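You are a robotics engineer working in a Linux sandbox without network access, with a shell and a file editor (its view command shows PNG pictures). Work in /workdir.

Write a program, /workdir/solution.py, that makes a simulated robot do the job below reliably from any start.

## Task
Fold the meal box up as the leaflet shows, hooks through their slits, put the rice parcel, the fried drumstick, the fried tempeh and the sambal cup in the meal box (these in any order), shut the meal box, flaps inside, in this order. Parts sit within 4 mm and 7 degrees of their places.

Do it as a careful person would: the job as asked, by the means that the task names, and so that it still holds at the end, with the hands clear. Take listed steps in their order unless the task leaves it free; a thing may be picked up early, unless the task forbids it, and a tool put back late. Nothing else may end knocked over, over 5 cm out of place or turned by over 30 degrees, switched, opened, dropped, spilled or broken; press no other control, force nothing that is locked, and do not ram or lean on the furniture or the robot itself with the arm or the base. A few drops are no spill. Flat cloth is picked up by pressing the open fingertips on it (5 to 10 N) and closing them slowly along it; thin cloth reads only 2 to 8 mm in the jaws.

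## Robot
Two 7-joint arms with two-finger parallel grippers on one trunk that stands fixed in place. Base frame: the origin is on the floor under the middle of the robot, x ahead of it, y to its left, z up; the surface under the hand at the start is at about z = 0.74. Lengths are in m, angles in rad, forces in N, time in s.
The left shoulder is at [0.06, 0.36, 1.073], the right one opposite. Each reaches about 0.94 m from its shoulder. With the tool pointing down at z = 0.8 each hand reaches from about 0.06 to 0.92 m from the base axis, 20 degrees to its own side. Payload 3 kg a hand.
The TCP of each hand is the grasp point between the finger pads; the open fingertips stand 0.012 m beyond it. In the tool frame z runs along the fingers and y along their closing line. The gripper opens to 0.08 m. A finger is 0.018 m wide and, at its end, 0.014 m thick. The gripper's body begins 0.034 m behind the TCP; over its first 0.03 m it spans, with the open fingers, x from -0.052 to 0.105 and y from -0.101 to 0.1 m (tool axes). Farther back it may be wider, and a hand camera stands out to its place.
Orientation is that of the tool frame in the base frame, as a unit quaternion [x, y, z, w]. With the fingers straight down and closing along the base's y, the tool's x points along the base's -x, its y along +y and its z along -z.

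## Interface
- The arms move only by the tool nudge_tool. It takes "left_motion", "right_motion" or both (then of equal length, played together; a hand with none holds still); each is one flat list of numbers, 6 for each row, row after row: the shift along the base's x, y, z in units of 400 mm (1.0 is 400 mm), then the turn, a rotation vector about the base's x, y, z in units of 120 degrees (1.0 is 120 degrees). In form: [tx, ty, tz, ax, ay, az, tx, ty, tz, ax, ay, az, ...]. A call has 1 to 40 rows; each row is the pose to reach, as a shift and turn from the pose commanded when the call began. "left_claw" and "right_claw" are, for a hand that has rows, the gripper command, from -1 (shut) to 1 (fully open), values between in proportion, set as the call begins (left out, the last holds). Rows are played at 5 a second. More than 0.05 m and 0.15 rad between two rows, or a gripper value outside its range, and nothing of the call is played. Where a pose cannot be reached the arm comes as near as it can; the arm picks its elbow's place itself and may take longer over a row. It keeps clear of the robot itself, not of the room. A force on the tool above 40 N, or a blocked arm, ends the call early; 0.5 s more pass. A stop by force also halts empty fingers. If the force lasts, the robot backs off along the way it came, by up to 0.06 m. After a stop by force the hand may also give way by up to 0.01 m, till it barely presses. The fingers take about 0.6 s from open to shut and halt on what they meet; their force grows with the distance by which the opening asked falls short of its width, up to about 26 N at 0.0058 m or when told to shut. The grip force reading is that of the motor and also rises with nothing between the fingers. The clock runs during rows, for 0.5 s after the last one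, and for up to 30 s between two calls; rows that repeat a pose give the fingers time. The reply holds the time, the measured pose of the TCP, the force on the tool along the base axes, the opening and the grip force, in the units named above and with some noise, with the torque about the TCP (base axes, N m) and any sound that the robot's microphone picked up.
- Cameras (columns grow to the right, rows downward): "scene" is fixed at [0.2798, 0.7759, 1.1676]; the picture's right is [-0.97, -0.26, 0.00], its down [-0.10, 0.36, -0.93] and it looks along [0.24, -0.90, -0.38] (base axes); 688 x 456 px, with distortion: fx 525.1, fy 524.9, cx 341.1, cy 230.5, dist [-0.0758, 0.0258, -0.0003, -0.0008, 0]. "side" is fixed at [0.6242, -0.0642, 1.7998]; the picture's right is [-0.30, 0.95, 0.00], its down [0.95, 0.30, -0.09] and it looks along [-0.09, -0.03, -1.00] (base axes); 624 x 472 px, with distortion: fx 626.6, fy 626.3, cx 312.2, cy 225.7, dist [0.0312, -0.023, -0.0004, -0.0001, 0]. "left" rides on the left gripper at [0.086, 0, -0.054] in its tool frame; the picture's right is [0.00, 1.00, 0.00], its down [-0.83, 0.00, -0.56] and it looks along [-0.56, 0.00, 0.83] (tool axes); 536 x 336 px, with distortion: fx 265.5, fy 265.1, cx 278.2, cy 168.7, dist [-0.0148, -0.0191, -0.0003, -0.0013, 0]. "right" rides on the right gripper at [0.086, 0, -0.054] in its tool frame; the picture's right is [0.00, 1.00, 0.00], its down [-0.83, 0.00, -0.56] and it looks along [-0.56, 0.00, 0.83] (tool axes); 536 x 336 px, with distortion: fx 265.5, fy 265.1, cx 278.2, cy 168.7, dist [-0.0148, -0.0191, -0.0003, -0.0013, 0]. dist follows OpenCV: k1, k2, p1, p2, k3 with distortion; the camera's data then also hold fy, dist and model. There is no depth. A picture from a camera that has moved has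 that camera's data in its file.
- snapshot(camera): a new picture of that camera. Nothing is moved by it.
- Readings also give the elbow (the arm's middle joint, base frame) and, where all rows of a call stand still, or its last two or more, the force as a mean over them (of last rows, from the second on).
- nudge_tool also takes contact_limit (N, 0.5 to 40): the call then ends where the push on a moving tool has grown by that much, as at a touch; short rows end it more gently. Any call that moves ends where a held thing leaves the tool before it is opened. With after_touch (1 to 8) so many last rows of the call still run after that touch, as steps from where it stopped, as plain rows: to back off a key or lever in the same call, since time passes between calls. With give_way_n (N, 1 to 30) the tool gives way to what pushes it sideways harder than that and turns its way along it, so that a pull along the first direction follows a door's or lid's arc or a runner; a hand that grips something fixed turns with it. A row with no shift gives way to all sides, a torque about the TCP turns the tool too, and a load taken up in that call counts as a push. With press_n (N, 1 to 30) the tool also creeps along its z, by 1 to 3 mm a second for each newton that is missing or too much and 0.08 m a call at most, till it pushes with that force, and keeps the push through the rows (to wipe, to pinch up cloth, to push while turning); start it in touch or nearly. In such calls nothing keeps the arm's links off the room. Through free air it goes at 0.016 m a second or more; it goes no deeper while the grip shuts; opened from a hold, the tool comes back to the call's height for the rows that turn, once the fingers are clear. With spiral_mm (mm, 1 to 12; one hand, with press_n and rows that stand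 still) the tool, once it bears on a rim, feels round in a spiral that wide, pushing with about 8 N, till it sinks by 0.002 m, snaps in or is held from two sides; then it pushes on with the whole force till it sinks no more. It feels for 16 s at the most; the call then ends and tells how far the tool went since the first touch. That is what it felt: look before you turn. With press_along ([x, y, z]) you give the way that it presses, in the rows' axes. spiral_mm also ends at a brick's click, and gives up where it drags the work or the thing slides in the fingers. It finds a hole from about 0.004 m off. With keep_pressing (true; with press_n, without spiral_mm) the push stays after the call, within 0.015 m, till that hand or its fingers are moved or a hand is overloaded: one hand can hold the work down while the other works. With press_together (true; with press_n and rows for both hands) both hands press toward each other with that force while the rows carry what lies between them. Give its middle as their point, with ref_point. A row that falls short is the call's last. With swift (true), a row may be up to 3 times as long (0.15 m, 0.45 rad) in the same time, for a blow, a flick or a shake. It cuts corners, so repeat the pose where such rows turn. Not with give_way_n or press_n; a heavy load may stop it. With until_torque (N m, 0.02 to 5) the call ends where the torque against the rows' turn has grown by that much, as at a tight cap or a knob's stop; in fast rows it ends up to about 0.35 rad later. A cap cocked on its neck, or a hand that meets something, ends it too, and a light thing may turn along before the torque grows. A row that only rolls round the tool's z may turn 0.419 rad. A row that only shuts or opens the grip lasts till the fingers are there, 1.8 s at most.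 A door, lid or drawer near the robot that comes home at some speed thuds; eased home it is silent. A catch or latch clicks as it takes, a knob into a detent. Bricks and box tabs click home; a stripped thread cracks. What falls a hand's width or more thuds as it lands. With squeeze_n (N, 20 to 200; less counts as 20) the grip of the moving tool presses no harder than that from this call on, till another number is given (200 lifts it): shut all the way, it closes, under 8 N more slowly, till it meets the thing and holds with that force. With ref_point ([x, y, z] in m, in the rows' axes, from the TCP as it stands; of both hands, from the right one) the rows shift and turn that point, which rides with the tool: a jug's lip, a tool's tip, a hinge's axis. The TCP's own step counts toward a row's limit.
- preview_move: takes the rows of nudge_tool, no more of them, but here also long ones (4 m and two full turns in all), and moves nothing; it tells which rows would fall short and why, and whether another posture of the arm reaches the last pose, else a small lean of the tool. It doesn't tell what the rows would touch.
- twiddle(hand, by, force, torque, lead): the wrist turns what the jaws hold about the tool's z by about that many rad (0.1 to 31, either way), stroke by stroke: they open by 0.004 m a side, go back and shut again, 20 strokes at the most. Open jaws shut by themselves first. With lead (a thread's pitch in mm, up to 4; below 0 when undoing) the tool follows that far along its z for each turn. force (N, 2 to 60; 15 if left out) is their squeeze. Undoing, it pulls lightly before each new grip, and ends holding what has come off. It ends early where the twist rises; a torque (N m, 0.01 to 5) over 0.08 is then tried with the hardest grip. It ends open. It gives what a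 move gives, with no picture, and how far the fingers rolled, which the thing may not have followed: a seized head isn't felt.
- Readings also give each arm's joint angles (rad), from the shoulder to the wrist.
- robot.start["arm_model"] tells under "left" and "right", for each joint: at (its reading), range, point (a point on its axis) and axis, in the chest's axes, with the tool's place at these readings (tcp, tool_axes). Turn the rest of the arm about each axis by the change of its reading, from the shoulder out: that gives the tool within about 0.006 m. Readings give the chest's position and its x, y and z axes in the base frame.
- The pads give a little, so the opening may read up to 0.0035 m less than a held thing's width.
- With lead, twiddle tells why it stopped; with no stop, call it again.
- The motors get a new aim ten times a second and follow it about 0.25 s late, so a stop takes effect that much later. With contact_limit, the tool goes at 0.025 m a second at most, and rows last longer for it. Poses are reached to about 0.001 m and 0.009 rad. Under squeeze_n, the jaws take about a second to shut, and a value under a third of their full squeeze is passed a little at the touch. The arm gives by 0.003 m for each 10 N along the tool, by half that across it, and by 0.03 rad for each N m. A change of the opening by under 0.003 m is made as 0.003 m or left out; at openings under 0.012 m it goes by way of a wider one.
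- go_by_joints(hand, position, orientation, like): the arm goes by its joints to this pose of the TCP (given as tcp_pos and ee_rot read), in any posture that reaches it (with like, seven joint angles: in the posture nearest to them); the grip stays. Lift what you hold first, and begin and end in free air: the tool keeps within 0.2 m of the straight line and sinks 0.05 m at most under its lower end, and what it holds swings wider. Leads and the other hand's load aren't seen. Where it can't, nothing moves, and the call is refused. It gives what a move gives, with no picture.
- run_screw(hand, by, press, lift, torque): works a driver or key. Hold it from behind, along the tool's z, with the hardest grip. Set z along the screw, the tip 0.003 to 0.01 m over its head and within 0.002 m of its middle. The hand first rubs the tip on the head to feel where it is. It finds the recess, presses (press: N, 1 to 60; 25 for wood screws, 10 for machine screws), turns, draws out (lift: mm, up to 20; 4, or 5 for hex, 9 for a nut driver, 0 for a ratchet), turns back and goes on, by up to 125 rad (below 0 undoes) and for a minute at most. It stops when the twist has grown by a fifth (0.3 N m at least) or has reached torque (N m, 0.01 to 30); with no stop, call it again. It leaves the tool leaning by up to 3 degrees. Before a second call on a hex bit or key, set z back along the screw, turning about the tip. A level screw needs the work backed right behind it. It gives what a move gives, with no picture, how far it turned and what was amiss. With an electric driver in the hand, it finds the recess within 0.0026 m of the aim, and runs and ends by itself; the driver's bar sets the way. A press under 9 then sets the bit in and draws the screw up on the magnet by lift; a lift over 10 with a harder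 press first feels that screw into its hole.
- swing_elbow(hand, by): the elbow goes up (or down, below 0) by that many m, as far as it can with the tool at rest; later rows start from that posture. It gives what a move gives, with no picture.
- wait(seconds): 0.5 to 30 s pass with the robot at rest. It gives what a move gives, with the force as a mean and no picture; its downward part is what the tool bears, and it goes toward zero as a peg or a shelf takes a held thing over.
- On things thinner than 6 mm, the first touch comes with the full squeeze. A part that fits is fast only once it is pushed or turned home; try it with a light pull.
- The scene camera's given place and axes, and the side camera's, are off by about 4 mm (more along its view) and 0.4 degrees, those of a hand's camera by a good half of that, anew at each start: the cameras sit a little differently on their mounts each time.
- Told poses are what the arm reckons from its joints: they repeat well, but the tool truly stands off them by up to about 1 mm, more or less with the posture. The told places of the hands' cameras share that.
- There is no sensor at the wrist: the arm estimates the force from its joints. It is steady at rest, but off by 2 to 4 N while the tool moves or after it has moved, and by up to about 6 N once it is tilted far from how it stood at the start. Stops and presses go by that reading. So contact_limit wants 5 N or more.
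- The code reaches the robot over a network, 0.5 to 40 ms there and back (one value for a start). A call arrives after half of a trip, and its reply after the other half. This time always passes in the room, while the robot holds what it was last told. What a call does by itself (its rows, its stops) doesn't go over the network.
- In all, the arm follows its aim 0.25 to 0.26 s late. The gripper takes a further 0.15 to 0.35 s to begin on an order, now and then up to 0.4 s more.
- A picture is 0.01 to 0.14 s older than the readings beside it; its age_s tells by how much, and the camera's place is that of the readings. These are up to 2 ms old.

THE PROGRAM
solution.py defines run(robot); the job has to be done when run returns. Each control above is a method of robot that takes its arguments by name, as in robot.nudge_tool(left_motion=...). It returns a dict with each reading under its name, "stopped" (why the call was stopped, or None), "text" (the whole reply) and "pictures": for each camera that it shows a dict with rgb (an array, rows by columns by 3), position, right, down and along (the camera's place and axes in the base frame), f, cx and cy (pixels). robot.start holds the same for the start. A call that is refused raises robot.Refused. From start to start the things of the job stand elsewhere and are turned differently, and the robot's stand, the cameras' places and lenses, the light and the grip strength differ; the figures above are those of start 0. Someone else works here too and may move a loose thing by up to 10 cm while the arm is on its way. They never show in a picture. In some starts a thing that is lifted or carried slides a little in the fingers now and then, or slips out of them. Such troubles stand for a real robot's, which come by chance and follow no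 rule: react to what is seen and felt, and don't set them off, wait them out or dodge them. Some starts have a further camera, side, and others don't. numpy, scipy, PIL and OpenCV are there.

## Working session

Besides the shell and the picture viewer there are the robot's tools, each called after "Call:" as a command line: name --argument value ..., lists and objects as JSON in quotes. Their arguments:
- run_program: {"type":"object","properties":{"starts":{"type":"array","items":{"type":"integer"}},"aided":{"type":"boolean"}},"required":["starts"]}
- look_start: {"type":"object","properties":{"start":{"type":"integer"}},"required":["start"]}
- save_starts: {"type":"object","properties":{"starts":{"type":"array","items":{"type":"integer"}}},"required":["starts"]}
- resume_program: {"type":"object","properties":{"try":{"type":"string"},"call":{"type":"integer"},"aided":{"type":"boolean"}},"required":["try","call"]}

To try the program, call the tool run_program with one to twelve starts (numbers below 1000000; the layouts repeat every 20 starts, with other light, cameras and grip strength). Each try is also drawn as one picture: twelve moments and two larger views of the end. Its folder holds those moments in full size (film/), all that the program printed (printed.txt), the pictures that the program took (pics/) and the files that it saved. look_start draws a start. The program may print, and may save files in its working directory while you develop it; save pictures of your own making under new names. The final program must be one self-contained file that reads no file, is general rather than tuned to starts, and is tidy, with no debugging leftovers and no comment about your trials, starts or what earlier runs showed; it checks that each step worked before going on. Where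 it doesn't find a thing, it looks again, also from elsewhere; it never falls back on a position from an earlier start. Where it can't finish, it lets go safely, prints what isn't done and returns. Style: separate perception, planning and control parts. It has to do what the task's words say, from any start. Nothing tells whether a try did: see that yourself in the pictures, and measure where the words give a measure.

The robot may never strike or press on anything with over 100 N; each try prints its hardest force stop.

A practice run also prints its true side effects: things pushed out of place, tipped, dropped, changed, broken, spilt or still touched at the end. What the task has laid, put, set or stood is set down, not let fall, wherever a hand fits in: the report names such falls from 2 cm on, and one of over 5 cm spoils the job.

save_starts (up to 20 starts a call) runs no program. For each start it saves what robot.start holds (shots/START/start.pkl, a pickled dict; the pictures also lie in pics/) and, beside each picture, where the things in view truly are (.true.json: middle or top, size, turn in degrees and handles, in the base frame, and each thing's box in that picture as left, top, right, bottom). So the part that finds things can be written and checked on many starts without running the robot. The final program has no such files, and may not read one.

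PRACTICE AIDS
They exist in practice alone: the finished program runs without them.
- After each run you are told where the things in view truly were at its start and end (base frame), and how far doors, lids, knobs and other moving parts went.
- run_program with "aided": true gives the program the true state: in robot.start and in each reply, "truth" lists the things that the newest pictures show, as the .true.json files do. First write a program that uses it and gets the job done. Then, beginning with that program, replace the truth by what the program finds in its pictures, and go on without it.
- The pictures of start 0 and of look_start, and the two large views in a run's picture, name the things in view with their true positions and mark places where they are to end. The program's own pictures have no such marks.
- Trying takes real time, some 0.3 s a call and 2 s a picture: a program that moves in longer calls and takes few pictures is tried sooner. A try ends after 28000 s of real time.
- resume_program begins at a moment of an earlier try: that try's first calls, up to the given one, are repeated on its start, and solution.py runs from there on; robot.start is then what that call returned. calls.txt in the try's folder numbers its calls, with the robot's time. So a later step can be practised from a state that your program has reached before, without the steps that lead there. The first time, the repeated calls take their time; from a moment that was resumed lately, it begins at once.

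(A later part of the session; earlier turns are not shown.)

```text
truly, parts that move: meal box back right hook turns from 90 (shut) to 0 (open) degrees: 0 at the start, -0.3 to 172 on the way, 90.5 at the end; meal box back right corner tab turns from 90 (shut) to 0 (open) degrees: 0 at the start, -0.2 to 124.5 on the way, 89.7 at the end; meal box right lid wing turns from 90 (shut) to 0 (open) degrees: 0 at the start, -3.5 to 172 on the way, 92.2 at the end; meal box right wall turns from 90 (shut) to 0 (open) degrees: 0 at the start, 0 to 169.4 on the way, 89.6 at the end; meal box back wall turns from 90 (shut) to 0 (open) degrees: -0 at the start, -0 to 90.5 on the way, 89.1 at the end; meal box lid turns from 90 (shut) to 0 (open) degrees: -0 at the start, -3.8 to 90.9 on the way, 90.9 at the end; meal box tuck flap turns from 90 (shut) to 0 (open) degrees: 0 at the start, -1 to 109.7 on the way, 85.8 at the end; meal box front right hook turns from 90 (shut) to 0 (open) degrees: 0 at the start, -0.1 to 172 on the way, 90.4 at the end
Setback in trying to bend the back right tab: a move was stopped in row 5 (right hand): the force on the tool passed its limit at 40 N (the readings are from after the stop); the commanded pose is now the measured one
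The meal box is folded, filled and shut.

start 295: the program ran to its end; ended at 933 s after 541 calls; force stops 0; side effects: none; picture: runs/076_start295/film.png
truly, at the start (base frame, m): meal box middle [0.553, -0.203, 0.741], turned -106.0 degrees; rice parcel middle [0.658, -0.466, 0.76], turned 67.0 degrees; meal box inside top [0.553, -0.203, 0.741], turned -106.0 degrees; fried drumstick middle [0.722, 0.155, 0.759], turned -38.0 degrees; fried tempeh middle [0.671, 0.078, 0.753], turned -52.0 degrees; sambal cup middle [0.748, -0.497, 0.757], turned 71.0 degrees; yellow tray middle [0.714, 0.127, 0.746], turned -46.0 degrees; meal box back right hook middle [0.588, -0.354, 0.741], turned to 0.0 degrees (shut 90.0, open 0.0); meal box right wall middle [0.52, -0.316, 0.741], turned to 0.0 degrees (shut 90.0, open 0.0); meal box back right corner tab middle [0.604, -0.332, 0.741], turned to 0.0 degrees (shut 90.0, open 0.0); meal box front right hook middle [0.442, -0.311, 0.741], turned to 0.0 degrees (shut 90.0, open 0.0); meal box front right corner tab middle [0.441, -0.283, 0.741], turned to 0.0 degrees (shut 90.0, open 0.0); meal box right lid wing middle [0.692, -0.344, 0.741], turned to 0.0 degrees (shut 90.0, open 0.0); meal box front left hook middle [0.519, -0.052, 0.741], turned to 0.0 degrees (shut 90.0, open 0.0); meal box back wall middle [0.637, -0.228, 0.741], turned to -0.0 degrees (shut 90.0, open 0.0); pink tray middle [0.696, -0.479, 0.746], turned 71.0 degrees
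truly, at the end (base frame, m): meal box middle [0.554, -0.148, 0.741], turned -89.0 degrees; rice parcel middle [0.57, -0.195, 0.757], turned 84.0 degrees; meal box inside top [0.554, -0.148, 0.741], turned -89.0 degrees; fried tempeh middle [0.58, -0.146, 0.75], turned 1.0 degrees; sambal cup middle [0.525, -0.156, 0.754], turned 73.0 degrees; meal box left lid wing middle [0.554, -0.063, 0.789], turned to 93.1 degrees (shut 90.0, open 0.0); meal box right lid wing middle [0.558, -0.233, 0.789], turned to 93.6 degrees (shut 90.0, open 0.0); meal box left wall middle [0.552, -0.06, 0.77], turned to 89.6 degrees (shut 90.0, open 0.0); meal box right wall middle [0.556, -0.236, 0.77], turned to 89.6 degrees (shut 90.0, open 0.0); meal box back left corner tab middle [0.592, -0.057, 0.768], turned to 89.7 degrees (shut 90.0, open 0.0); meal box back right corner tab middle [0.596, -0.237, 0.768], turned to 89.7 degrees (shut 90.0, open 0.0); meal box front left corner tab middle [0.512, -0.059, 0.768], turned to 89.6 degrees (shut 90.0, open 0.0); meal box front right corner tab middle [0.517, -0.239, 0.768], turned to 89.6 degrees (shut 90.0, open 0.0); meal box back left hook middle [0.571, -0.062, 0.759], turned to 90.5 degrees (shut 90.0, open 0.0); meal box back right hook middle [0.575, -0.233, 0.759], turned to 89.9 degrees (shut 90.0, open 0.0); meal box front left hook middle [0.534, -0.063, 0.759], turned to 90.1 degrees (shut 90.0, open 0.0)
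truly, parts that move: meal box back right hook turns from 90 (shut) to 0 (open) degrees: 0 at the start, -0.1 to 172 on the way, 89.9 at the end; meal box right wall turns from 90 (shut) to 0 (open) degrees: 0 at the start, 0 to 168.1 on the way, 89.6 at the end; meal box back right corner tab turns from 90 (shut) to 0 (open) degrees: 0 at the start, -0.1 to 126.3 on the way, 89.7 at the end; meal box front right hook turns from 90 (shut) to 0 (open) degrees: 0 at the start, -0.1 to 172 on the way, 90 at the end; meal box front right corner tab turns from 90 (shut) to 0 (open) degrees: 0 at the start, -0.2 to 90.6 on the way, 89.6 at the end; meal box right lid wing turns from 90 (shut) to 0 (open) degrees: 0 at the start, -4.2 to 172 on the way, 93.6 at the end; meal box front left hook turns from 90 (shut) to 0 (open) degrees: 0 at the start, -0.2 to 172 on the way, 90.1 at the end; meal box back wall turns from 90 (shut) to 0 (open) degrees: -0 at the start, -0.2 to 90.5 on the way, 89.3 at the end
The meal box is folded, filled and shut.

start 296: the program ran to its end; ended at 865 s after 528 calls; force stops 0; side effects: none; picture: runs/076_start296/film.png
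truly, at the start (base frame, m): meal box middle [0.519, -0.145, 0.741], turned 163.0 degrees; rice parcel middle [0.68, -0.445, 0.76], turned -94.0 degrees; meal box inside top [0.519, -0.145, 0.742], turned 163.0 degrees; fried drumstick middle [0.57, 0.191, 0.759], turned 127.0 degrees; fried tempeh middle [0.639, 0.251, 0.753], turned 113.0 degrees; sambal cup middle [0.585, -0.445, 0.758], turned -90.0 degrees; meal box left lid wing middle [0.561, -0.338, 0.741], turned to -0.0 degrees (shut 90.0, open 0.0); meal box tuck flap middle [0.449, -0.379, 0.741], turned to 0.0 degrees (shut 90.0, open 0.0); meal box lid middle [0.47, -0.311, 0.741], turned to -0.0 degrees (shut 90.0, open 0.0); pink tray middle [0.64, -0.445, 0.747], turned -90.0 degrees; meal box front right hook middle [0.411, -0.034, 0.741], turned to 0.0 degrees (shut 90.0, open 0.0); meal box back left corner tab middle [0.599, -0.258, 0.741], turned to 0.0 degrees (shut 90.0, open 0.0); meal box front right corner tab middle [0.439, -0.033, 0.741], turned to -0.0 degrees (shut 90.0, open 0.0); meal box back wall middle [0.494, -0.229, 0.741], turned to -0.0 degrees (shut 90.0, open 0.0); meal box right lid wing middle [0.378, -0.284, 0.741], turned to 0.0 degrees (shut 90.0, open 0.0); meal box back left hook middle [0.627, -0.257, 0.741], turned to 0.0 degrees (shut 90.0, open 0.0)
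truly, at the end (base frame, m): meal box middle [0.508, -0.089, 0.741], turned -89.0 degrees; rice parcel middle [0.529, -0.139, 0.757], turned -89.0 degrees; meal box inside top [0.508, -0.089, 0.741], turned -89.0 degrees; fried drumstick middle [0.512, -0.038, 0.756], turned 78.0 degrees; fried tempeh middle [0.534, -0.092, 0.75], turned -178.0 degrees; sambal cup middle [0.481, -0.101, 0.754], turned -92.0 degrees; meal box left lid wing middle [0.509, -0.004, 0.788], turned to 92.3 degrees (shut 90.0, open 0.0); meal box right lid wing middle [0.512, -0.174, 0.788], turned to 93.1 degrees (shut 90.0, open 0.0); meal box left wall middle [0.507, -0.001, 0.77], turned to 89.6 degrees (shut 90.0, open 0.0); meal box right wall middle [0.51, -0.178, 0.77], turned to 89.6 degrees (shut 90.0, open 0.0); meal box back left corner tab middle [0.547, 0.002, 0.768], turned to 89.7 degrees (shut 90.0, open 0.0); meal box front left corner tab middle [0.467, 0.0, 0.768], turned to 89.6 degrees (shut 90.0, open 0.0); meal box back right corner tab middle [0.55, -0.179, 0.768], turned to 89.7 degrees (shut 90.0, open 0.0); meal box front right corner tab middle [0.47, -0.18, 0.768], turned to 89.6 degrees (shut 90.0, open 0.0); meal box back left hook middle [0.525, -0.004, 0.759], turned to 89.7 degrees (shut 90.0, open 0.0); meal box front left hook middle [0.489, -0.004, 0.759], turned to 89.6 degrees (shut 90.0, open 0.0)
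truly, parts that move: meal box left lid wing turns from 90 (shut) to 0 (open) degrees: -0 at the start, -0 to 172 on the way, 92.3 at the end; meal box tuck flap turns from 90 (shut) to 0 (open) degrees: 0 at the start, -1.3 to 109.4 on the way, 86.9 at the end; meal box lid turns from 90 (shut) to 0 (open) degrees: -0 at the start, -2 to 90.9 on the way, 90.9 at the end; meal box front right hook turns from 90 (shut) to 0 (open) degrees: 0 at the start, -0.1 to 172 on the way, 89.9 at the end; meal box back left corner tab turns from 90 (shut) to 0 (open) degrees: 0 at the start, -0.1 to 123.1 on the way, 89.7 at the end; meal box front right corner tab turns from 90 (shut) to 0 (open) degrees: -0 at the start, -0.2 to 90.7 on the way, 89.6 at the end; meal box back wall turns from 90 (shut) to 0 (open) degrees: -0 at the start, -0 to 90.5 on the way, 89.2 at the end; meal box right lid wing turns from 90 (shut) to 0 (open) degrees: 0 at the start, -1.3 to 172 on the way, 93.1 at the end
The meal box is folded, filled and shut.

start 297: the program ran to its end; ended at 853 s after 513 calls; force stops 0; side effects: none; picture: runs/076_start297/film.png
truly, at the start (base frame, m): meal box middle [0.619, -0.055, 0.741], turned -1.0 degrees; rice parcel middle [0.709, -0.362, 0.76], turned -121.0 degrees; meal box inside top [0.619, -0.055, 0.741], turned -1.0 degrees; fried drumstick middle [0.664, 0.415, 0.759], turned -153.0 degrees; fried tempeh middle [0.617, 0.494, 0.753], turned -167.0 degrees; sambal cup middle [0.625, -0.319, 0.757], turned -117.0 degrees; meal box front wall middle [0.618, -0.142, 0.741], turned to -0.0 degrees (shut 90.0, open 0.0); meal box front right corner tab middle [0.726, -0.142, 0.741], turned to 0.0 degrees (shut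 90.0, open 0.0); meal box tuck flap middle [0.624, 0.189, 0.741], turned to 0.0 degrees (shut 90.0, open 0.0); meal box front right hook middle [0.753, -0.134, 0.741], turned to 0.0 degrees (shut 90.0, open 0.0); pink tray middle [0.674, -0.344, 0.746], turned -117.0 degrees; yellow tray middle [0.642, 0.434, 0.746], turned -161.0 degrees; meal box right wall middle [0.737, -0.057, 0.741], turned to 0.0 degrees (shut 90.0, open 0.0); meal box lid middle [0.623, 0.118, 0.741], turned to -0.0 degrees (shut 90.0, open 0.0); meal box front left corner tab middle [0.509, -0.138, 0.741], turned to 0.0 degrees (shut 90.0, open 0.0); meal box left lid wing middle [0.527, 0.12, 0.741], turned to 0.0 degrees (shut 90.0, open 0.0)
truly, at the end (base frame, m): meal box middle [0.547, 0.007, 0.741], turned -91.0 degrees; rice parcel middle [0.561, -0.041, 0.757], turned -87.0 degrees; meal box inside top [0.547, 0.007, 0.741], turned -91.0 degrees; fried drumstick middle [0.55, 0.058, 0.756], turned 73.0 degrees; fried tempeh middle [0.574, 0.006, 0.75], turned 178.0 degrees; sambal cup middle [0.52, 0.0, 0.754], turned -134.0 degrees; meal box left lid wing middle [0.551, 0.092, 0.788], turned to 93.1 degrees (shut 90.0, open 0.0); meal box right lid wing middle [0.549, -0.078, 0.788], turned to 92.8 degrees (shut 90.0, open 0.0); meal box left wall middle [0.549, 0.095, 0.77], turned to 89.6 degrees (shut 90.0, open 0.0); meal box right wall middle [0.546, -0.081, 0.77], turned to 89.7 degrees (shut 90.0, open 0.0); meal box back right corner tab middle [0.586, -0.084, 0.768], turned to 89.7 degrees (shut 90.0, open 0.0); meal box back left corner tab middle [0.589, 0.097, 0.768], turned to 89.7 degrees (shut 90.0, open 0.0); meal box front left corner tab middle [0.509, 0.098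, 0.768], turned to 89.6 degrees (shut 90.0, open 0.0); meal box front right corner tab middle [0.506, -0.083, 0.768], turned to 89.6 degrees (shut 90.0, open 0.0); meal box back left hook middle [0.568, 0.092, 0.76], turned to 90.2 degrees (shut 90.0, open 0.0); meal box back right hook middle [0.565, -0.079, 0.76], turned to 89.3 degrees (shut 90.0, open 0.0)
truly, parts that move: meal box front wall turns from 90 (shut) to 0 (open) degrees: -0 at the start, -0 to 90.5 on the way, 89.7 at the end; meal box front right corner tab turns from 90 (shut) to 0 (open) degrees: 0 at the start, -0.1 to 90.6 on the way, 89.6 at the end; meal box tuck flap turns from 90 (shut) to 0 (open) degrees: 0 at the start, -1.9 to 108.7 on the way, 86 at the end; meal box front right hook turns from 90 (shut) to 0 (open) degrees: 0 at the start, -0.2 to 172 on the way, 90 at the end; meal box right wall turns from 90 (shut) to 0 (open) degrees: 0 at the start, 0 to 168.6 on the way, 89.7 at the end; meal box lid turns from 90 (shut) to 0 (open) degrees: -0 at the start, -1.4 to 91.4 on the way, 91.4 at the end; meal box front left corner tab turns from 90 (shut) to 0 (open) degrees: 0 at the start, -0.2 to 90.7 on the way, 89.6 at the end; meal box left lid wing turns from 90 (shut) to 0 (open) degrees: 0 at the start, -4.6 to 172 on the way, 93.1 at the end
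The meal box is folded, filled and shut.

start 298: the program ran to its end; ended at 852 s after 515 calls; force stops 0; side effects: none; picture: runs/076_start298/film.png
truly, at the start (base frame, m): meal box middle [0.575, 0.042, 0.741], turned -175.0 degrees; rice parcel middle [0.651, -0.338, 0.76], turned -12.0 degrees; meal box inside top [0.575, 0.042, 0.741], turned -175.0 degrees; fried drumstick middle [0.789, 0.307, 0.759], turned -7.0 degrees; fried tempeh middle [0.785, 0.215, 0.753], turned -21.0 degrees; sambal cup middle [0.637, -0.432, 0.757], turned -8.0 degrees; meal box tuck flap middle [0.597, -0.201, 0.741], turned to 0.0 degrees (shut 90.0, open 0.0); meal box right lid wing middle [0.495, -0.139, 0.741], turned to 0.0 degrees (shut 90.0, open 0.0); meal box lid middle [0.591, -0.131, 0.741], turned to -0.0 degrees (shut 90.0, open 0.0); meal box front wall middle [0.568, 0.128, 0.741], turned to -0.0 degrees (shut 90.0, open 0.0); meal box front right corner tab middle [0.459, 0.117, 0.741], turned to 0.0 degrees (shut 90.0, open 0.0); meal box front right hook middle [0.434, 0.106, 0.741], turned to 0.0 degrees (shut 90.0, open 0.0); pink tray middle [0.645, -0.378, 0.746], turned -8.0 degrees; meal box right wall middle [0.458, 0.032, 0.741], turned to 0.0 degrees (shut 90.0, open 0.0); meal box back right corner tab middle [0.474, -0.053, 0.741], turned to 0.0 degrees (shut 90.0, open 0.0); meal box front left corner tab middle [0.676, 0.137, 0.741], turned to 0.0 degrees (shut 90.0, open 0.0)
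truly, at the end (base frame, m): meal box middle [0.509, 0.005, 0.741], turned -91.0 degrees; rice parcel middle [0.521, -0.041, 0.757], turned -89.0 degrees; meal box inside top [0.509, 0.005, 0.741], turned -91.0 degrees; fried drumstick middle [0.505, 0.059, 0.756], turned 85.0 degrees; fried tempeh middle [0.534, 0.006, 0.75], turned -1.0 degrees; sambal cup middle [0.478, 0.0, 0.754], turned -33.0 degrees; meal box right lid wing middle [0.51, -0.08, 0.788], turned to 92.7 degrees (shut 90.0, open 0.0); meal box left lid wing middle [0.512, 0.091, 0.788], turned to 93.1 degrees (shut 90.0, open 0.0); meal box right wall middle [0.507, -0.083, 0.77], turned to 89.7 degrees (shut 90.0, open 0.0); meal box left wall middle [0.51, 0.094, 0.77], turned to 89.6 degrees (shut 90.0, open 0.0); meal box back right corner tab middle [0.548, -0.085, 0.768], turned to 89.6 degrees (shut 90.0, open 0.0); meal box back left corner tab middle [0.55, 0.095, 0.768], turned to 89.7 degrees (shut 90.0, open 0.0); meal box front right corner tab middle [0.468, -0.084, 0.768], turned to 89.9 degrees (shut 90.0, open 0.0); meal box front left corner tab middle [0.47, 0.096, 0.768], turned to 89.6 degrees (shut 90.0, open 0.0); meal box back right hook middle [0.526, -0.08, 0.76], turned to 89.2 degrees (shut 90.0, open 0.0); meal box back left hook middle [0.528, 0.091, 0.76], turned to 90.7 degrees (shut 90.0, open 0.0)
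truly, parts that move: meal box tuck flap turns from 90 (shut) to 0 (open) degrees: 0 at the start, -0.4 to 106.8 on the way, 85.5 at the end; meal box right lid wing turns from 90 (shut) to 0 (open) degrees: 0 at the start, -0.3 to 172 on the way, 92.7 at the end; meal box lid turns from 90 (shut) to 0 (open) degrees: -0 at the start, -1.6 to 91.4 on the way, 91.4 at the end; meal box front wall turns from 90 (shut) to 0 (open) degrees: -0 at the start, -0 to 90.5 on the way, 89.2 at the end; meal box front right corner tab turns from 90 (shut) to 0 (open) degrees: 0 at the start, -0.2 to 90.6 on the way, 89.9 at the end; meal box front right hook turns from 90 (shut) to 0 (open) degrees: 0 at the start, -0.1 to 172 on the way, 89.4 at the end; meal box right wall turns from 90 (shut) to 0 (open) degrees: 0 at the start, 0 to 167.4 on the way, 89.7 at the end; meal box back right corner tab turns from 90 (shut) to 0 (open) degrees: 0 at the start, -0.1 to 123.4 on the way, 89.6 at the end
The meal box is folded, filled and shut.

start 299: the program ran to its end; ended at 781 s after 445 calls; force stops 0; side effects: none; picture: runs/076_start299/film.png
truly, at the start (base frame, m): meal box middle [0.587, 0.01, 0.741], turned -104.0 degrees; rice parcel middle [0.615, -0.447, 0.76], turned -138.0 degrees; meal box inside top [0.587, 0.01, 0.741], turned -104.0 degrees; fried drumstick middle [0.546, 0.284, 0.759], turned 61.0 degrees; fried tempeh middle [0.63, 0.246, 0.753], turned 47.0 degrees; sambal cup middle [0.547, -0.38, 0.757], turned -134.0 degrees; meal box front left hook middle [0.546, 0.16, 0.741], turned to 0.0 degrees (shut 90.0, open 0.0); meal box front left corner tab middle [0.53, 0.137, 0.741], turned to 0.0 degrees (shut 90.0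, open 0.0); meal box left wall middle [0.615, 0.124, 0.741], turned to 0.0 degrees (shut 90.0, open 0.0); yellow tray middle [0.575, 0.281, 0.746], turned 53.0 degrees; meal box back left hook middle [0.694, 0.123, 0.741], turned to 0.0 degrees (shut 90.0, open 0.0); meal box front wall middle [0.503, 0.031, 0.741], turned to -0.0 degrees (shut 90.0, open 0.0); meal box back left corner tab middle [0.696, 0.095, 0.741], turned to 0.0 degrees (shut 90.0, open 0.0); meal box back wall middle [0.671, -0.011, 0.741], turned to -0.0 degrees (shut 90.0, open 0.0); meal box left lid wing middle [0.778, 0.061, 0.741], turned to 0.0 degrees (shut 90.0, open 0.0); meal box front right corner tab middle [0.478, -0.075, 0.741], turned to 0.0 degrees (shut 90.0, open 0.0)
truly, at the end (base frame, m): meal box middle [0.519, -0.017, 0.747], turned 91.0 degrees; rice parcel middle [0.615, -0.447, 0.76], turned -138.0 degrees; meal box inside top [0.519, -0.017, 0.748], turned 91.0 degrees; fried drumstick middle [0.546, 0.284, 0.759], turned 61.0 degrees; fried tempeh middle [0.63, 0.246, 0.753], turned 47.0 degrees; sambal cup middle [0.547, -0.38, 0.757], turned -134.0 degrees; pink tray middle [0.587, -0.419, 0.746], turned -134.0 degrees; yellow tray middle [0.575, 0.281, 0.746], turned 53.0 degrees
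truly, parts that move: meal box front left hook turns from 90 (shut) to 0 (open) degrees: 0 at the start, -0.1 to 172 on the way, 89.7 at the end; meal box front left corner tab turns from 90 (shut) to 0 (open) degrees: 0 at the start, -0.2 to 90.7 on the way, 90.7 at the end; meal box left wall turns from 90 (shut) to 0 (open) degrees: 0 at the start, -0.1 to 168.4 on the way, 90.9 at the end; meal box back left hook turns from 90 (shut) to 0 (open) degrees: 0 at the start, -0.3 to 172 on the way, 70.6 at the end; meal box front wall turns from 90 (shut) to 0 (open) degrees: -0 at the start, -0 to 90.5 on the way, 90 at the end; meal box back left corner tab turns from 90 (shut) to 0 (open) degrees: 0 at the start, -0.2 to 123.4 on the way, 60.9 at the end; meal box back wall turns from 90 (shut) to 0 (open) degrees: -0 at the start, -0 to 84.1 on the way, 6.2 at the end; meal box left lid wing turns from 90 (shut) to 0 (open) degrees: 0 at the start, -1.3 to 75.7 on the way, 35.5 at the end
Setback in trying to hook in the four corners: the box is not to be seen
Setback in trying to hook in the four corners: the box is nowhere to be seen
Setback in trying to hook in the four corners: the box is nowhere to be seen
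Setback in trying to hook in the four corners: the box is nowhere to be seen
Setback in trying to hook in the four corners: the box is nowhere to be seen
Setback in trying to hook in the four corners: the box is nowhere to be seen
Setback in trying to hook in the four corners: the box is nowhere to be seen
Setback in trying to hook in the four corners: the box is nowhere to be seen
Not done: hook in the four corners; square the left wall; square the right wall; turn the box round; put the rice parcel in the box; put the fried tempeh in the box; put the fried drumstick in the box; put the sambal cup in the box; hook in any corner that has come loose; fold in the left wing; fold in the right wing; crease the tuck flap; bend the lid forward; shut the lid with its flaps inside

start 300: the program ran to its end; ended at 818 s after 504 calls; force stops 0; side effects: none; picture: runs/076_start300/film.png
truly, at the start (base frame, m): meal box middle [0.578, -0.066, 0.741], turned 86.0 degrees; rice parcel middle [0.56, -0.395, 0.76], turned 132.0 degrees; meal box inside top [0.578, -0.066, 0.741], turned 86.0 degrees; fried drumstick middle [0.51, 0.307, 0.759], turned 94.0 degrees; fried tempeh middle [0.601, 0.321, 0.753], turned 80.0 degrees; sambal cup middle [0.626, -0.327, 0.757], turned 136.0 degrees; pink tray middle [0.588, -0.366, 0.746], turned 136.0 degrees; meal box back right hook middle [0.511, 0.074, 0.741], turned to 0.0 degrees (shut 90.0, open 0.0); meal box right wall middle [0.586, 0.051, 0.741], turned to 0.0 degrees (shut 90.0, open 0.0); meal box back right corner tab middle [0.5, 0.048, 0.741], turned to 0.0 degrees (shut 90.0, open 0.0); yellow tray middle [0.536, 0.32, 0.746], turned 86.0 degrees; meal box front right hook middle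 [0.663, 0.063, 0.741], turned to 0.0 degrees (shut 90.0, open 0.0); meal box front left hook middle [0.645, -0.206, 0.741], turned to 0.0 degrees (shut 90.0, open 0.0); meal box left wall middle [0.57, -0.183, 0.741], turned to 0.0 degrees (shut 90.0, open 0.0); meal box back left hook middle [0.493, -0.196, 0.741], turned to 0.0 degrees (shut 90.0, open 0.0); meal box front right corner tab middle [0.671, 0.036, 0.741], turned to 0.0 degrees (shut 90.0, open 0.0)
truly, at the end (base frame, m): meal box middle [0.452, 0.002, 0.741], turned -91.0 degrees; rice parcel middle [0.469, -0.048, 0.757], turned 85.0 degrees; meal box inside top [0.452, 0.002, 0.741], turned -91.0 degrees; fried drumstick middle [0.457, 0.052, 0.756], turned 69.0 degrees; fried tempeh middle [0.475, 0.0, 0.75], turned -179.0 degrees; sambal cup middle [0.424, -0.004, 0.754], turned 114.0 degrees; meal box left lid wing middle [0.455, 0.088, 0.789], turned to 92.9 degrees (shut 90.0, open 0.0); meal box right lid wing middle [0.454, -0.083, 0.789], turned to 92.6 degrees (shut 90.0, open 0.0); meal box left wall middle [0.453, 0.091, 0.77], turned to 89.6 degrees (shut 90.0, open 0.0); meal box right wall middle [0.451, -0.086, 0.77], turned to 89.7 degrees (shut 90.0, open 0.0); meal box back left corner tab middle [0.493, 0.092, 0.768], turned to 89.7 degrees (shut 90.0, open 0.0); meal box back right corner tab middle [0.491, -0.088, 0.768], turned to 89.7 degrees (shut 90.0, open 0.0); meal box front left corner tab middle [0.414, 0.093, 0.768], turned to 89.6 degrees (shut 90.0, open 0.0); meal box front right corner tab middle [0.411, -0.087, 0.768], turned to 89.6 degrees (shut 90.0, open 0.0); meal box back left hook middle [0.472, 0.088, 0.76], turned to 90.0 degrees (shut 90.0, open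 0.0); meal box back right hook middle [0.47, -0.083, 0.76], turned to 89.9 degrees (shut 90.0, open 0.0)
truly, parts that move: meal box back right hook turns from 90 (shut) to 0 (open) degrees: 0 at the start, -0.2 to 172 on the way, 89.9 at the end; meal box right wall turns from 90 (shut) to 0 (open) degrees: 0 at the start, 0 to 168.7 on the way, 89.7 at the end; meal box back right corner tab turns from 90 (shut) to 0 (open) degrees: 0 at the start, -0.1 to 122 on the way, 89.7 at the end; meal box front right hook turns from 90 (shut) to 0 (open) degrees: 0 at the start, -0.1 to 172 on the way, 89.6 at the end; meal box front left hook turns from 90 (shut) to 0 (open) degrees: 0 at the start, -0.1 to 172 on the way, 89.5 at the end; meal box left wall turns from 90 (shut) to 0 (open) degrees: 0 at the start, 0 to 167.1 on the way, 89.6 at the end; meal box back left hook turns from 90 (shut) to 0 (open) degrees: 0 at the start, -0.2 to 172 on the way, 90 at the end; meal box front right corner tab turns from 90 (shut) to 0 (open) degrees: 0 at the start, -0.2 to 90.9 on the way, 89.6 at the end
The meal box is folded, filled and shut.

start 301: the program ran to its end; ended at 886 s after 539 calls; force stops 1, the hardest at 40 N; side effects: none; picture: runs/076_start301/film.png
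truly, at the start (base frame, m): meal box middle [0.61, -0.162, 0.741], turned 81.0 degrees; rice parcel middle [0.618, -0.412, 0.76], turned -103.0 degrees; meal box inside top [0.61, -0.162, 0.741], turned 81.0 degrees; fried drumstick middle [0.562, 0.283, 0.759], turned -87.0 degrees; fried tempeh middle [0.471, 0.272, 0.753], turned -101.0 degrees; sambal cup middle [0.525, -0.398, 0.757], turned -99.0 degrees; pink tray middle [0.579, -0.406, 0.746], turned -99.0 degrees; meal box right lid wing middle [0.455, -0.04, 0.741], turned to 0.0 degrees (shut 90.0, open 0.0); meal box back right hook middle [0.557, -0.017, 0.741], turned to 0.0 degrees (shut 90.0, open 0.0); meal box back right corner tab middle [0.543, -0.041, 0.741], turned to 0.0 degrees (shut 90.0, open 0.0); meal box back left hook middle [0.513, -0.283, 0.741], turned to 0.0 degrees (shut 90.0, open 0.0); meal box back left corner tab middle [0.508, -0.256, 0.741], turned to 0.0 degrees (shut 90.0, open 0.0); meal box left wall middle [0.591, -0.278, 0.741], turned to 0.0 degrees (shut 90.0, open 0.0); meal box right wall middle [0.629, -0.047, 0.741], turned to 0.0 degrees (shut 90.0, open 0.0); meal box left lid wing middle [0.424, -0.229, 0.741], turned to 0.0 degrees (shut 90.0, open 0.0); meal box front left hook middle [0.663, -0.308, 0.741], turned to 0.0 degrees (shut 90.0, open 0.0)
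truly, at the end (base frame, m): meal box middle [0.459, -0.009, 0.741], turned -89.0 degrees; rice parcel middle [0.476, -0.057, 0.757], turned -88.0 degrees; meal box inside top [0.459, -0.009, 0.741], turned -89.0 degrees; fried drumstick middle [0.46, 0.043, 0.756], turned 80.0 degrees; fried tempeh middle [0.489, -0.01, 0.75], turned 1.0 degrees; sambal cup middle [0.429, -0.017, 0.754], turned -119.0 degrees; meal box left lid wing middle [0.459, 0.077, 0.789], turned to 92.9 degrees (shut 90.0, open 0.0); meal box right lid wing middle [0.464, -0.094, 0.789], turned to 92.4 degrees (shut 90.0, open 0.0); meal box left wall middle [0.457, 0.08, 0.77], turned to 89.7 degrees (shut 90.0, open 0.0); meal box right wall middle [0.462, -0.097, 0.77], turned to 89.6 degrees (shut 90.0, open 0.0); meal box back left corner tab middle [0.497, 0.083, 0.768], turned to 89.7 degrees (shut 90.0, open 0.0); meal box back right corner tab middle [0.502, -0.098, 0.768], turned to 89.7 degrees (shut 90.0, open 0.0); meal box front right corner tab middle [0.422, -0.1, 0.768], turned to 89.6 degrees (shut 90.0, open 0.0); meal box front left corner tab middle [0.417, 0.081, 0.768], turned to 89.6 degrees (shut 90.0, open 0.0); meal box back left hook middle [0.476, 0.077, 0.759], turned to 90.1 degrees (shut 90.0, open 0.0); meal box back right hook middle [0.48, -0.093, 0.759], turned to 89.5 degrees (shut 90.0, open 0.0)
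truly, parts that move: meal box right lid wing turns from 90 (shut) to 0 (open) degrees: 0 at the start, 0 to 172 on the way, 92.4 at the end; meal box back right hook turns from 90 (shut) to 0 (open) degrees: 0 at the start, -0.1 to 172 on the way, 89.5 at the end; meal box back right corner tab turns from 90 (shut) to 0 (open) degrees: 0 at the start, -0.1 to 124.1 on the way, 89.7 at the end; meal box back left hook turns from 90 (shut) to 0 (open) degrees: 0 at the start, -0.1 to 172 on the way, 90.1 at the end; meal box back left corner tab turns from 90 (shut) to 0 (open) degrees: 0 at the start, -0.2 to 122.4 on the way, 89.7 at the end; meal box left wall turns from 90 (shut) to 0 (open) degrees: 0 at the start, 0 to 167.7 on the way, 89.7 at the end; meal box right wall turns from 90 (shut) to 0 (open) degrees: 0 at the start, 0 to 168.7 on the way, 89.6 at the end; meal box left lid wing turns from 90 (shut) to 0 (open) degrees: 0 at the start, -0.1 to 172 on the way, 92.9 at the end
Setback in trying to bend the back right tab: a move was stopped in row 7 (right hand): the force on the tool passed its limit at 40 N (the readings are from after the stop); the commanded pose is now the measured one
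The meal box is folded, filled and shut.

start 302: the program ran to its end; ended at 893 s after 529 calls; force stops 0; side effects: none; picture: runs/076_start302/film.png
truly, at the start (base frame, m): meal box middle [0.573, -0.093, 0.741], turned -97.0 degrees; rice parcel middle [0.581, -0.472, 0.76], turned 44.0 degrees; meal box inside top [0.573, -0.093, 0.741], turned -97.0 degrees; fried drumstick middle [0.711, 0.25, 0.759], turned 64.0 degrees; fried tempeh middle [0.797, 0.216, 0.753], turned 50.0 degrees; sambal cup middle [0.652, -0.535, 0.757], turned 48.0 degrees; meal box front right hook middle [0.481, -0.217, 0.741], turned to 0.0 degrees (shut 90.0, open 0.0); meal box front left corner tab middle [0.503, 0.026, 0.741], turned to 0.0 degrees (shut 90.0, open 0.0); meal box right wall middle [0.558, -0.209, 0.741], turned to 0.0 degrees (shut 90.0, open 0.0); meal box front left hook middle [0.515, 0.051, 0.741], turned to 0.0 degrees (shut 90.0, open 0.0); meal box front right corner tab middle [0.475, -0.19, 0.741], turned to 0.0 degrees (shut 90.0, open 0.0); meal box back right hook middle [0.632, -0.237, 0.741], turned to 0.0 degrees (shut 90.0, open 0.0); pink tray middle [0.611, -0.499, 0.746], turned 48.0 degrees; meal box front wall middle [0.487, -0.082, 0.741], turned to -0.0 degrees (shut 90.0, open 0.0); meal box back right corner tab middle [0.644, -0.212, 0.741], turned to 0.0 degrees (shut 90.0, open 0.0); meal box left wall middle [0.588, 0.023, 0.741], turned to 0.0 degrees (shut 90.0, open 0.0)
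truly, at the end (base frame, m): meal box middle [0.555, -0.008, 0.741], turned -89.0 degrees; rice parcel middle [0.57, -0.06, 0.757], turned 93.0 degrees; meal box inside top [0.555, -0.008, 0.741], turned -89.0 degrees; fried drumstick middle [0.56, 0.042, 0.756], turned 72.0 degrees; fried tempeh middle [0.582, -0.013, 0.75], turned 1.0 degrees; sambal cup middle [0.526, -0.02, 0.754], turned 41.0 degrees; meal box left lid wing middle [0.556, 0.077, 0.788], turned to 93.3 degrees (shut 90.0, open 0.0); meal box right lid wing middle [0.559, -0.093, 0.788], turned to 93.9 degrees (shut 90.0, open 0.0); meal box left wall middle [0.554, 0.08, 0.77], turned to 89.6 degrees (shut 90.0, open 0.0); meal box right wall middle [0.557, -0.097, 0.77], turned to 89.6 degrees (shut 90.0, open 0.0); meal box back left corner tab middle [0.594, 0.083, 0.768], turned to 89.6 degrees (shut 90.0, open 0.0); meal box back right corner tab middle [0.597, -0.098, 0.768], turned to 89.6 degrees (shut 90.0, open 0.0); meal box front left corner tab middle [0.514, 0.081, 0.768], turned to 89.6 degrees (shut 90.0, open 0.0); meal box front right corner tab middle [0.517, -0.099, 0.768], turned to 89.6 degrees (shut 90.0, open 0.0); meal box back left hook middle [0.573, 0.078, 0.759], turned to 90.0 degrees (shut 90.0, open 0.0); meal box back right hook middle [0.575, -0.093, 0.759], turned to 90.4 degrees (shut 90.0, open 0.0)
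truly, parts that move: meal box front right hook turns from 90 (shut) to 0 (open) degrees: 0 at the start, -0.3 to 172 on the way, 89.8 at the end; meal box front left corner tab turns from 90 (shut) to 0 (open) degrees: 0 at the start, -0.2 to 90.6 on the way, 89.6 at the end; meal box right wall turns from 90 (shut) to 0 (open) degrees: 0 at the start, 0 to 168.7 on the way, 89.6 at the end; meal box front left hook turns from 90 (shut) to 0 (open) degrees: 0 at the start, -0.2 to 172 on the way, 90.6 at the end; meal box front right corner tab turns from 90 (shut) to 0 (open) degrees: 0 at the start, -0.2 to 90.7 on the way, 89.6 at the end; meal box back right hook turns from 90 (shut) to 0 (open) degrees: 0 at the start, -0.2 to 172 on the way, 90.4 at the end; meal box front wall turns from 90 (shut) to 0 (open) degrees: -0 at the start, -0 to 90.5 on the way, 89.7 at the end; meal box back right corner tab turns from 90 (shut) to 0 (open) degrees: 0 at the start, -0.2 to 124.7 on the way, 89.6 at the end
The meal box is folded, filled and shut.

start 303: the program ran to its end; ended at 818 s after 503 calls; force stops 0; side effects: none; picture: runs/076_start303/film.png
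truly, at the start (base frame, m): meal box middle [0.523, 0.017, 0.741], turned 129.0 degrees; rice parcel middle [0.604, -0.37, 0.76], turned 109.0 degrees; meal box inside top [0.523, 0.017, 0.741], turned 129.0 degrees; fried drumstick middle [0.521, 0.34, 0.759], turned 165.0 degrees; fried tempeh middle [0.538, 0.43, 0.753], turned 151.0 degrees; sambal cup middle [0.692, -0.333, 0.757], turned 113.0 degrees; pink tray middle [0.641, -0.354, 0.746], turned 113.0 degrees; yellow tray middle [0.517, 0.369, 0.746], turned 157.0 degrees; meal box front right hook middle [0.497, 0.17, 0.741], turned to 0.0 degrees (shut 90.0, open 0.0); meal box back left hook middle [0.548, -0.136, 0.741], turned to 0.0 degrees (shut 90.0, open 0.0); meal box front right corner tab middle [0.521, 0.156, 0.741], turned to 0.0 degrees (shut 90.0, open 0.0); meal box back left corner tab middle [0.525, -0.121, 0.741], turned to 0.0 degrees (shut 90.0, open 0.0); meal box left lid wing middle [0.448, -0.166, 0.741], turned to 0.0 degrees (shut 90.0, open 0.0); meal box left wall middle [0.596, -0.074, 0.741], turned to 0.0 degrees (shut 90.0, open 0.0); meal box right wall middle [0.449, 0.108, 0.741], turned to 0.0 degrees (shut 90.0, open 0.0); meal box front wall middle [0.59, 0.072, 0.741], turned to -0.0 degrees (shut 90.0, open 0.0)
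truly, at the end (base frame, m): meal box middle [0.451, 0.002, 0.741], turned -93.0 degrees; rice parcel middle [0.465, -0.048, 0.757], turned 79.0 degrees; meal box inside top [0.451, 0.002, 0.741], turned -93.0 degrees; fried drumstick middle [0.453, 0.053, 0.756], turned 73.0 degrees; fried tempeh middle [0.48, 0.001, 0.75], turned 176.0 degrees; sambal cup middle [0.42, -0.002, 0.754], turned 89.0 degrees; meal box right lid wing middle [0.449, -0.083, 0.788], turned to 93.1 degrees (shut 90.0, open 0.0); meal box left lid wing middle [0.458, 0.087, 0.788], turned to 91.8 degrees (shut 90.0, open 0.0); meal box right wall middle [0.447, -0.086, 0.77], turned to 89.6 degrees (shut 90.0, open 0.0); meal box left wall middle [0.455, 0.09, 0.77], turned to 89.6 degrees (shut 90.0, open 0.0); meal box back right corner tab middle [0.487, -0.09, 0.768], turned to 89.6 degrees (shut 90.0, open 0.0); meal box back left corner tab middle [0.495, 0.09, 0.768], turned to 89.8 degrees (shut 90.0, open 0.0); meal box front right corner tab middle [0.407, -0.086, 0.768], turned to 89.8 degrees (shut 90.0, open 0.0); meal box front left corner tab middle [0.416, 0.094, 0.768], turned to 89.6 degrees (shut 90.0, open 0.0); meal box back right hook middle [0.465, -0.084, 0.76], turned to 89.9 degrees (shut 90.0, open 0.0); meal box back left hook middle [0.474, 0.086, 0.76], turned to 89.6 degrees (shut 90.0, open 0.0)
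truly, parts that move: meal box front right hook turns from 90 (shut) to 0 (open) degrees: 0 at the start, -0.1 to 172 on the way, 90.1 at the end; meal box back left hook turns from 90 (shut) to 0 (open) degrees: 0 at the start, -0.3 to 172 on the way, 89.6 at the end; meal box front right corner tab turns from 90 (shut) to 0 (open) degrees: 0 at the start, -0.2 to 90.6 on the way, 89.8 at the end; meal box back left corner tab turns from 90 (shut) to 0 (open) degrees: 0 at the start, -0.2 to 125.6 on the way, 89.8 at the end; meal box left lid wing turns from 90 (shut) to 0 (open) degrees: 0 at the start, -0.2 to 172 on the way, 91.8 at the end; meal box left wall turns from 90 (shut) to 0 (open) degrees: 0 at the start, 0 to 168.7 on the way, 89.6 at the end; meal box right wall turns from 90 (shut) to 0 (open) degrees: 0 at the start, 0 to 168.4 on the way, 89.6 at the end; meal box front wall turns from 90 (shut) to 0 (open) degrees: -0 at the start, -0 to 90.5 on the way, 89.6 at the end
The meal box is folded, filled and shut.
```

```bash
cd /workdir; cp solution.py sol_076.py; ls runs/076_start299/film; awk '$2>360 && $2<520' runs/076_start299/calls.txt | tr '\n' ';' | sed 's/ s nudge_tool//g; s/ s / /g'; echo; ls runs/076_start299/pics/*.png | xargs -n1 basename | tr '\n' ' ' | cut -c450-1000; sed -n '/^def tipping_place/,/^def packing_place/p;/^def folding_place/,/^$/p' dev/plan.py
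```

```text
00_0s.png
01_36s.png
02_87s.png
03_113s.png
04_147s.png
05_187s.png
06_259s.png
07_324s.png
08_400s.png
09_500s.png
10_695s.png
11_781s.png
196 360.7 wait;197 360.7 snapshot;198 361.7;199 363.1 go_by_joints;200 364.4 go_by_joints;201 365.7 go_by_joints;202 367.3;203 369.8;204 370.8 wait;205 370.9 snapshot;206 374.4;207 378.8;208 379.9;209 381.8;210 382.9 wait;211 382.9 snapshot;212 385.7;213 387.1;214 389.4;215 392.1;216 393.2;217 396.5;218 398.4;219 400.1;220 401.2 wait;221 401.2 snapshot;222 402.3;223 403.6;224 404.6 go_by_joints;225 407.2;226 408.2 wait;227 408.2 snapshot;228 411.5;229 413.8;230 414.8;231 417.1;232 419.4;233 421.9;234 424.7;235 427.6;236 428.6;237 431.9;238 435.0;239 436.4;240 440.7;241 442.1 go_by_joints;242 443.6 go_by_joints;243 445.1 go_by_joints;244 446.1 wait;245 446.1 snapshot;246 446.2 snapshot;247 447.6;248 449.0 go_by_joints;249 450.5 go_by_joints;250 452.0 go_by_joints;251 454.1;252 455.0 go_by_joints;253 457.6;254 458.6 wait;255 458.6 snapshot;256 463.2;257 466.4;258 467.7;259 472.0;260 473.1 go_by_joints;261 474.1 go_by_joints;262 475.2 go_by_joints;263 476.5 go_by_joints;264 477.8 go_by_joints;265 479.0 go_by_joints;266 480.1 wait;267 480.1 snapshot;268 480.1 snapshot;269 481.6;270 482.7 go_by_joints;271 483.7 go_by_joints;272 484.8 go_by_joints;273 486.1 go_by_joints;274 487.3 go_by_joints;275 488.6 go_by_joints;276 493.4;277 494.5;278 500.2;279 502.7;280 504.9;281 507.1;282 507.9;283 510.0;284 512.1;285 514.4;286 515.2;287 517.3;288 519.4;
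9_left.png 246_left.png 257_left.png 263_left.png 283_left.png 284_right.png 293_right.png 306_left.png 307_right.png 339_left.png 340_right.png 345_right.png 353_left.png 354_right.png 362_left.png 363_right.png 367_left.png 368_right.png 373_left.png 374_right.png 382_left.png 383_right.png 387_left.png 388_right.png 393_left.png 394_right.png 402_left.png 403_right.png 407_left.png 408_right.png 413_left.png 414_right.png 422_left.png 423_right.png 427_left.png 428_right.png 432_left.png 433_right.png 442_left.png 443_right.png 447_left.png 4
def folding_place(table):
    """The lid hangs over the table's edge but the hooks do not, and the fingers have room round the blank."""
    outline = vec(*[(share * np.interp(y, (-145, -95, -15), (140, 170, 175)), y)
                    for share in steps(-1, 1, 0.25) for y in steps(-145, 100, 16)])
    return roomiest(table, outline, 90, (table.edge + np.clip(520 - table.edge, 115, 130), 0), inset=100)

def tipping_place(table, frame):
    """Far enough from the table's edge for the back wall to bear on the table."""
    return frame.shifted(max(table.edge + 115 - frame.p[0], 0))


def packing_place(table, frame):
```

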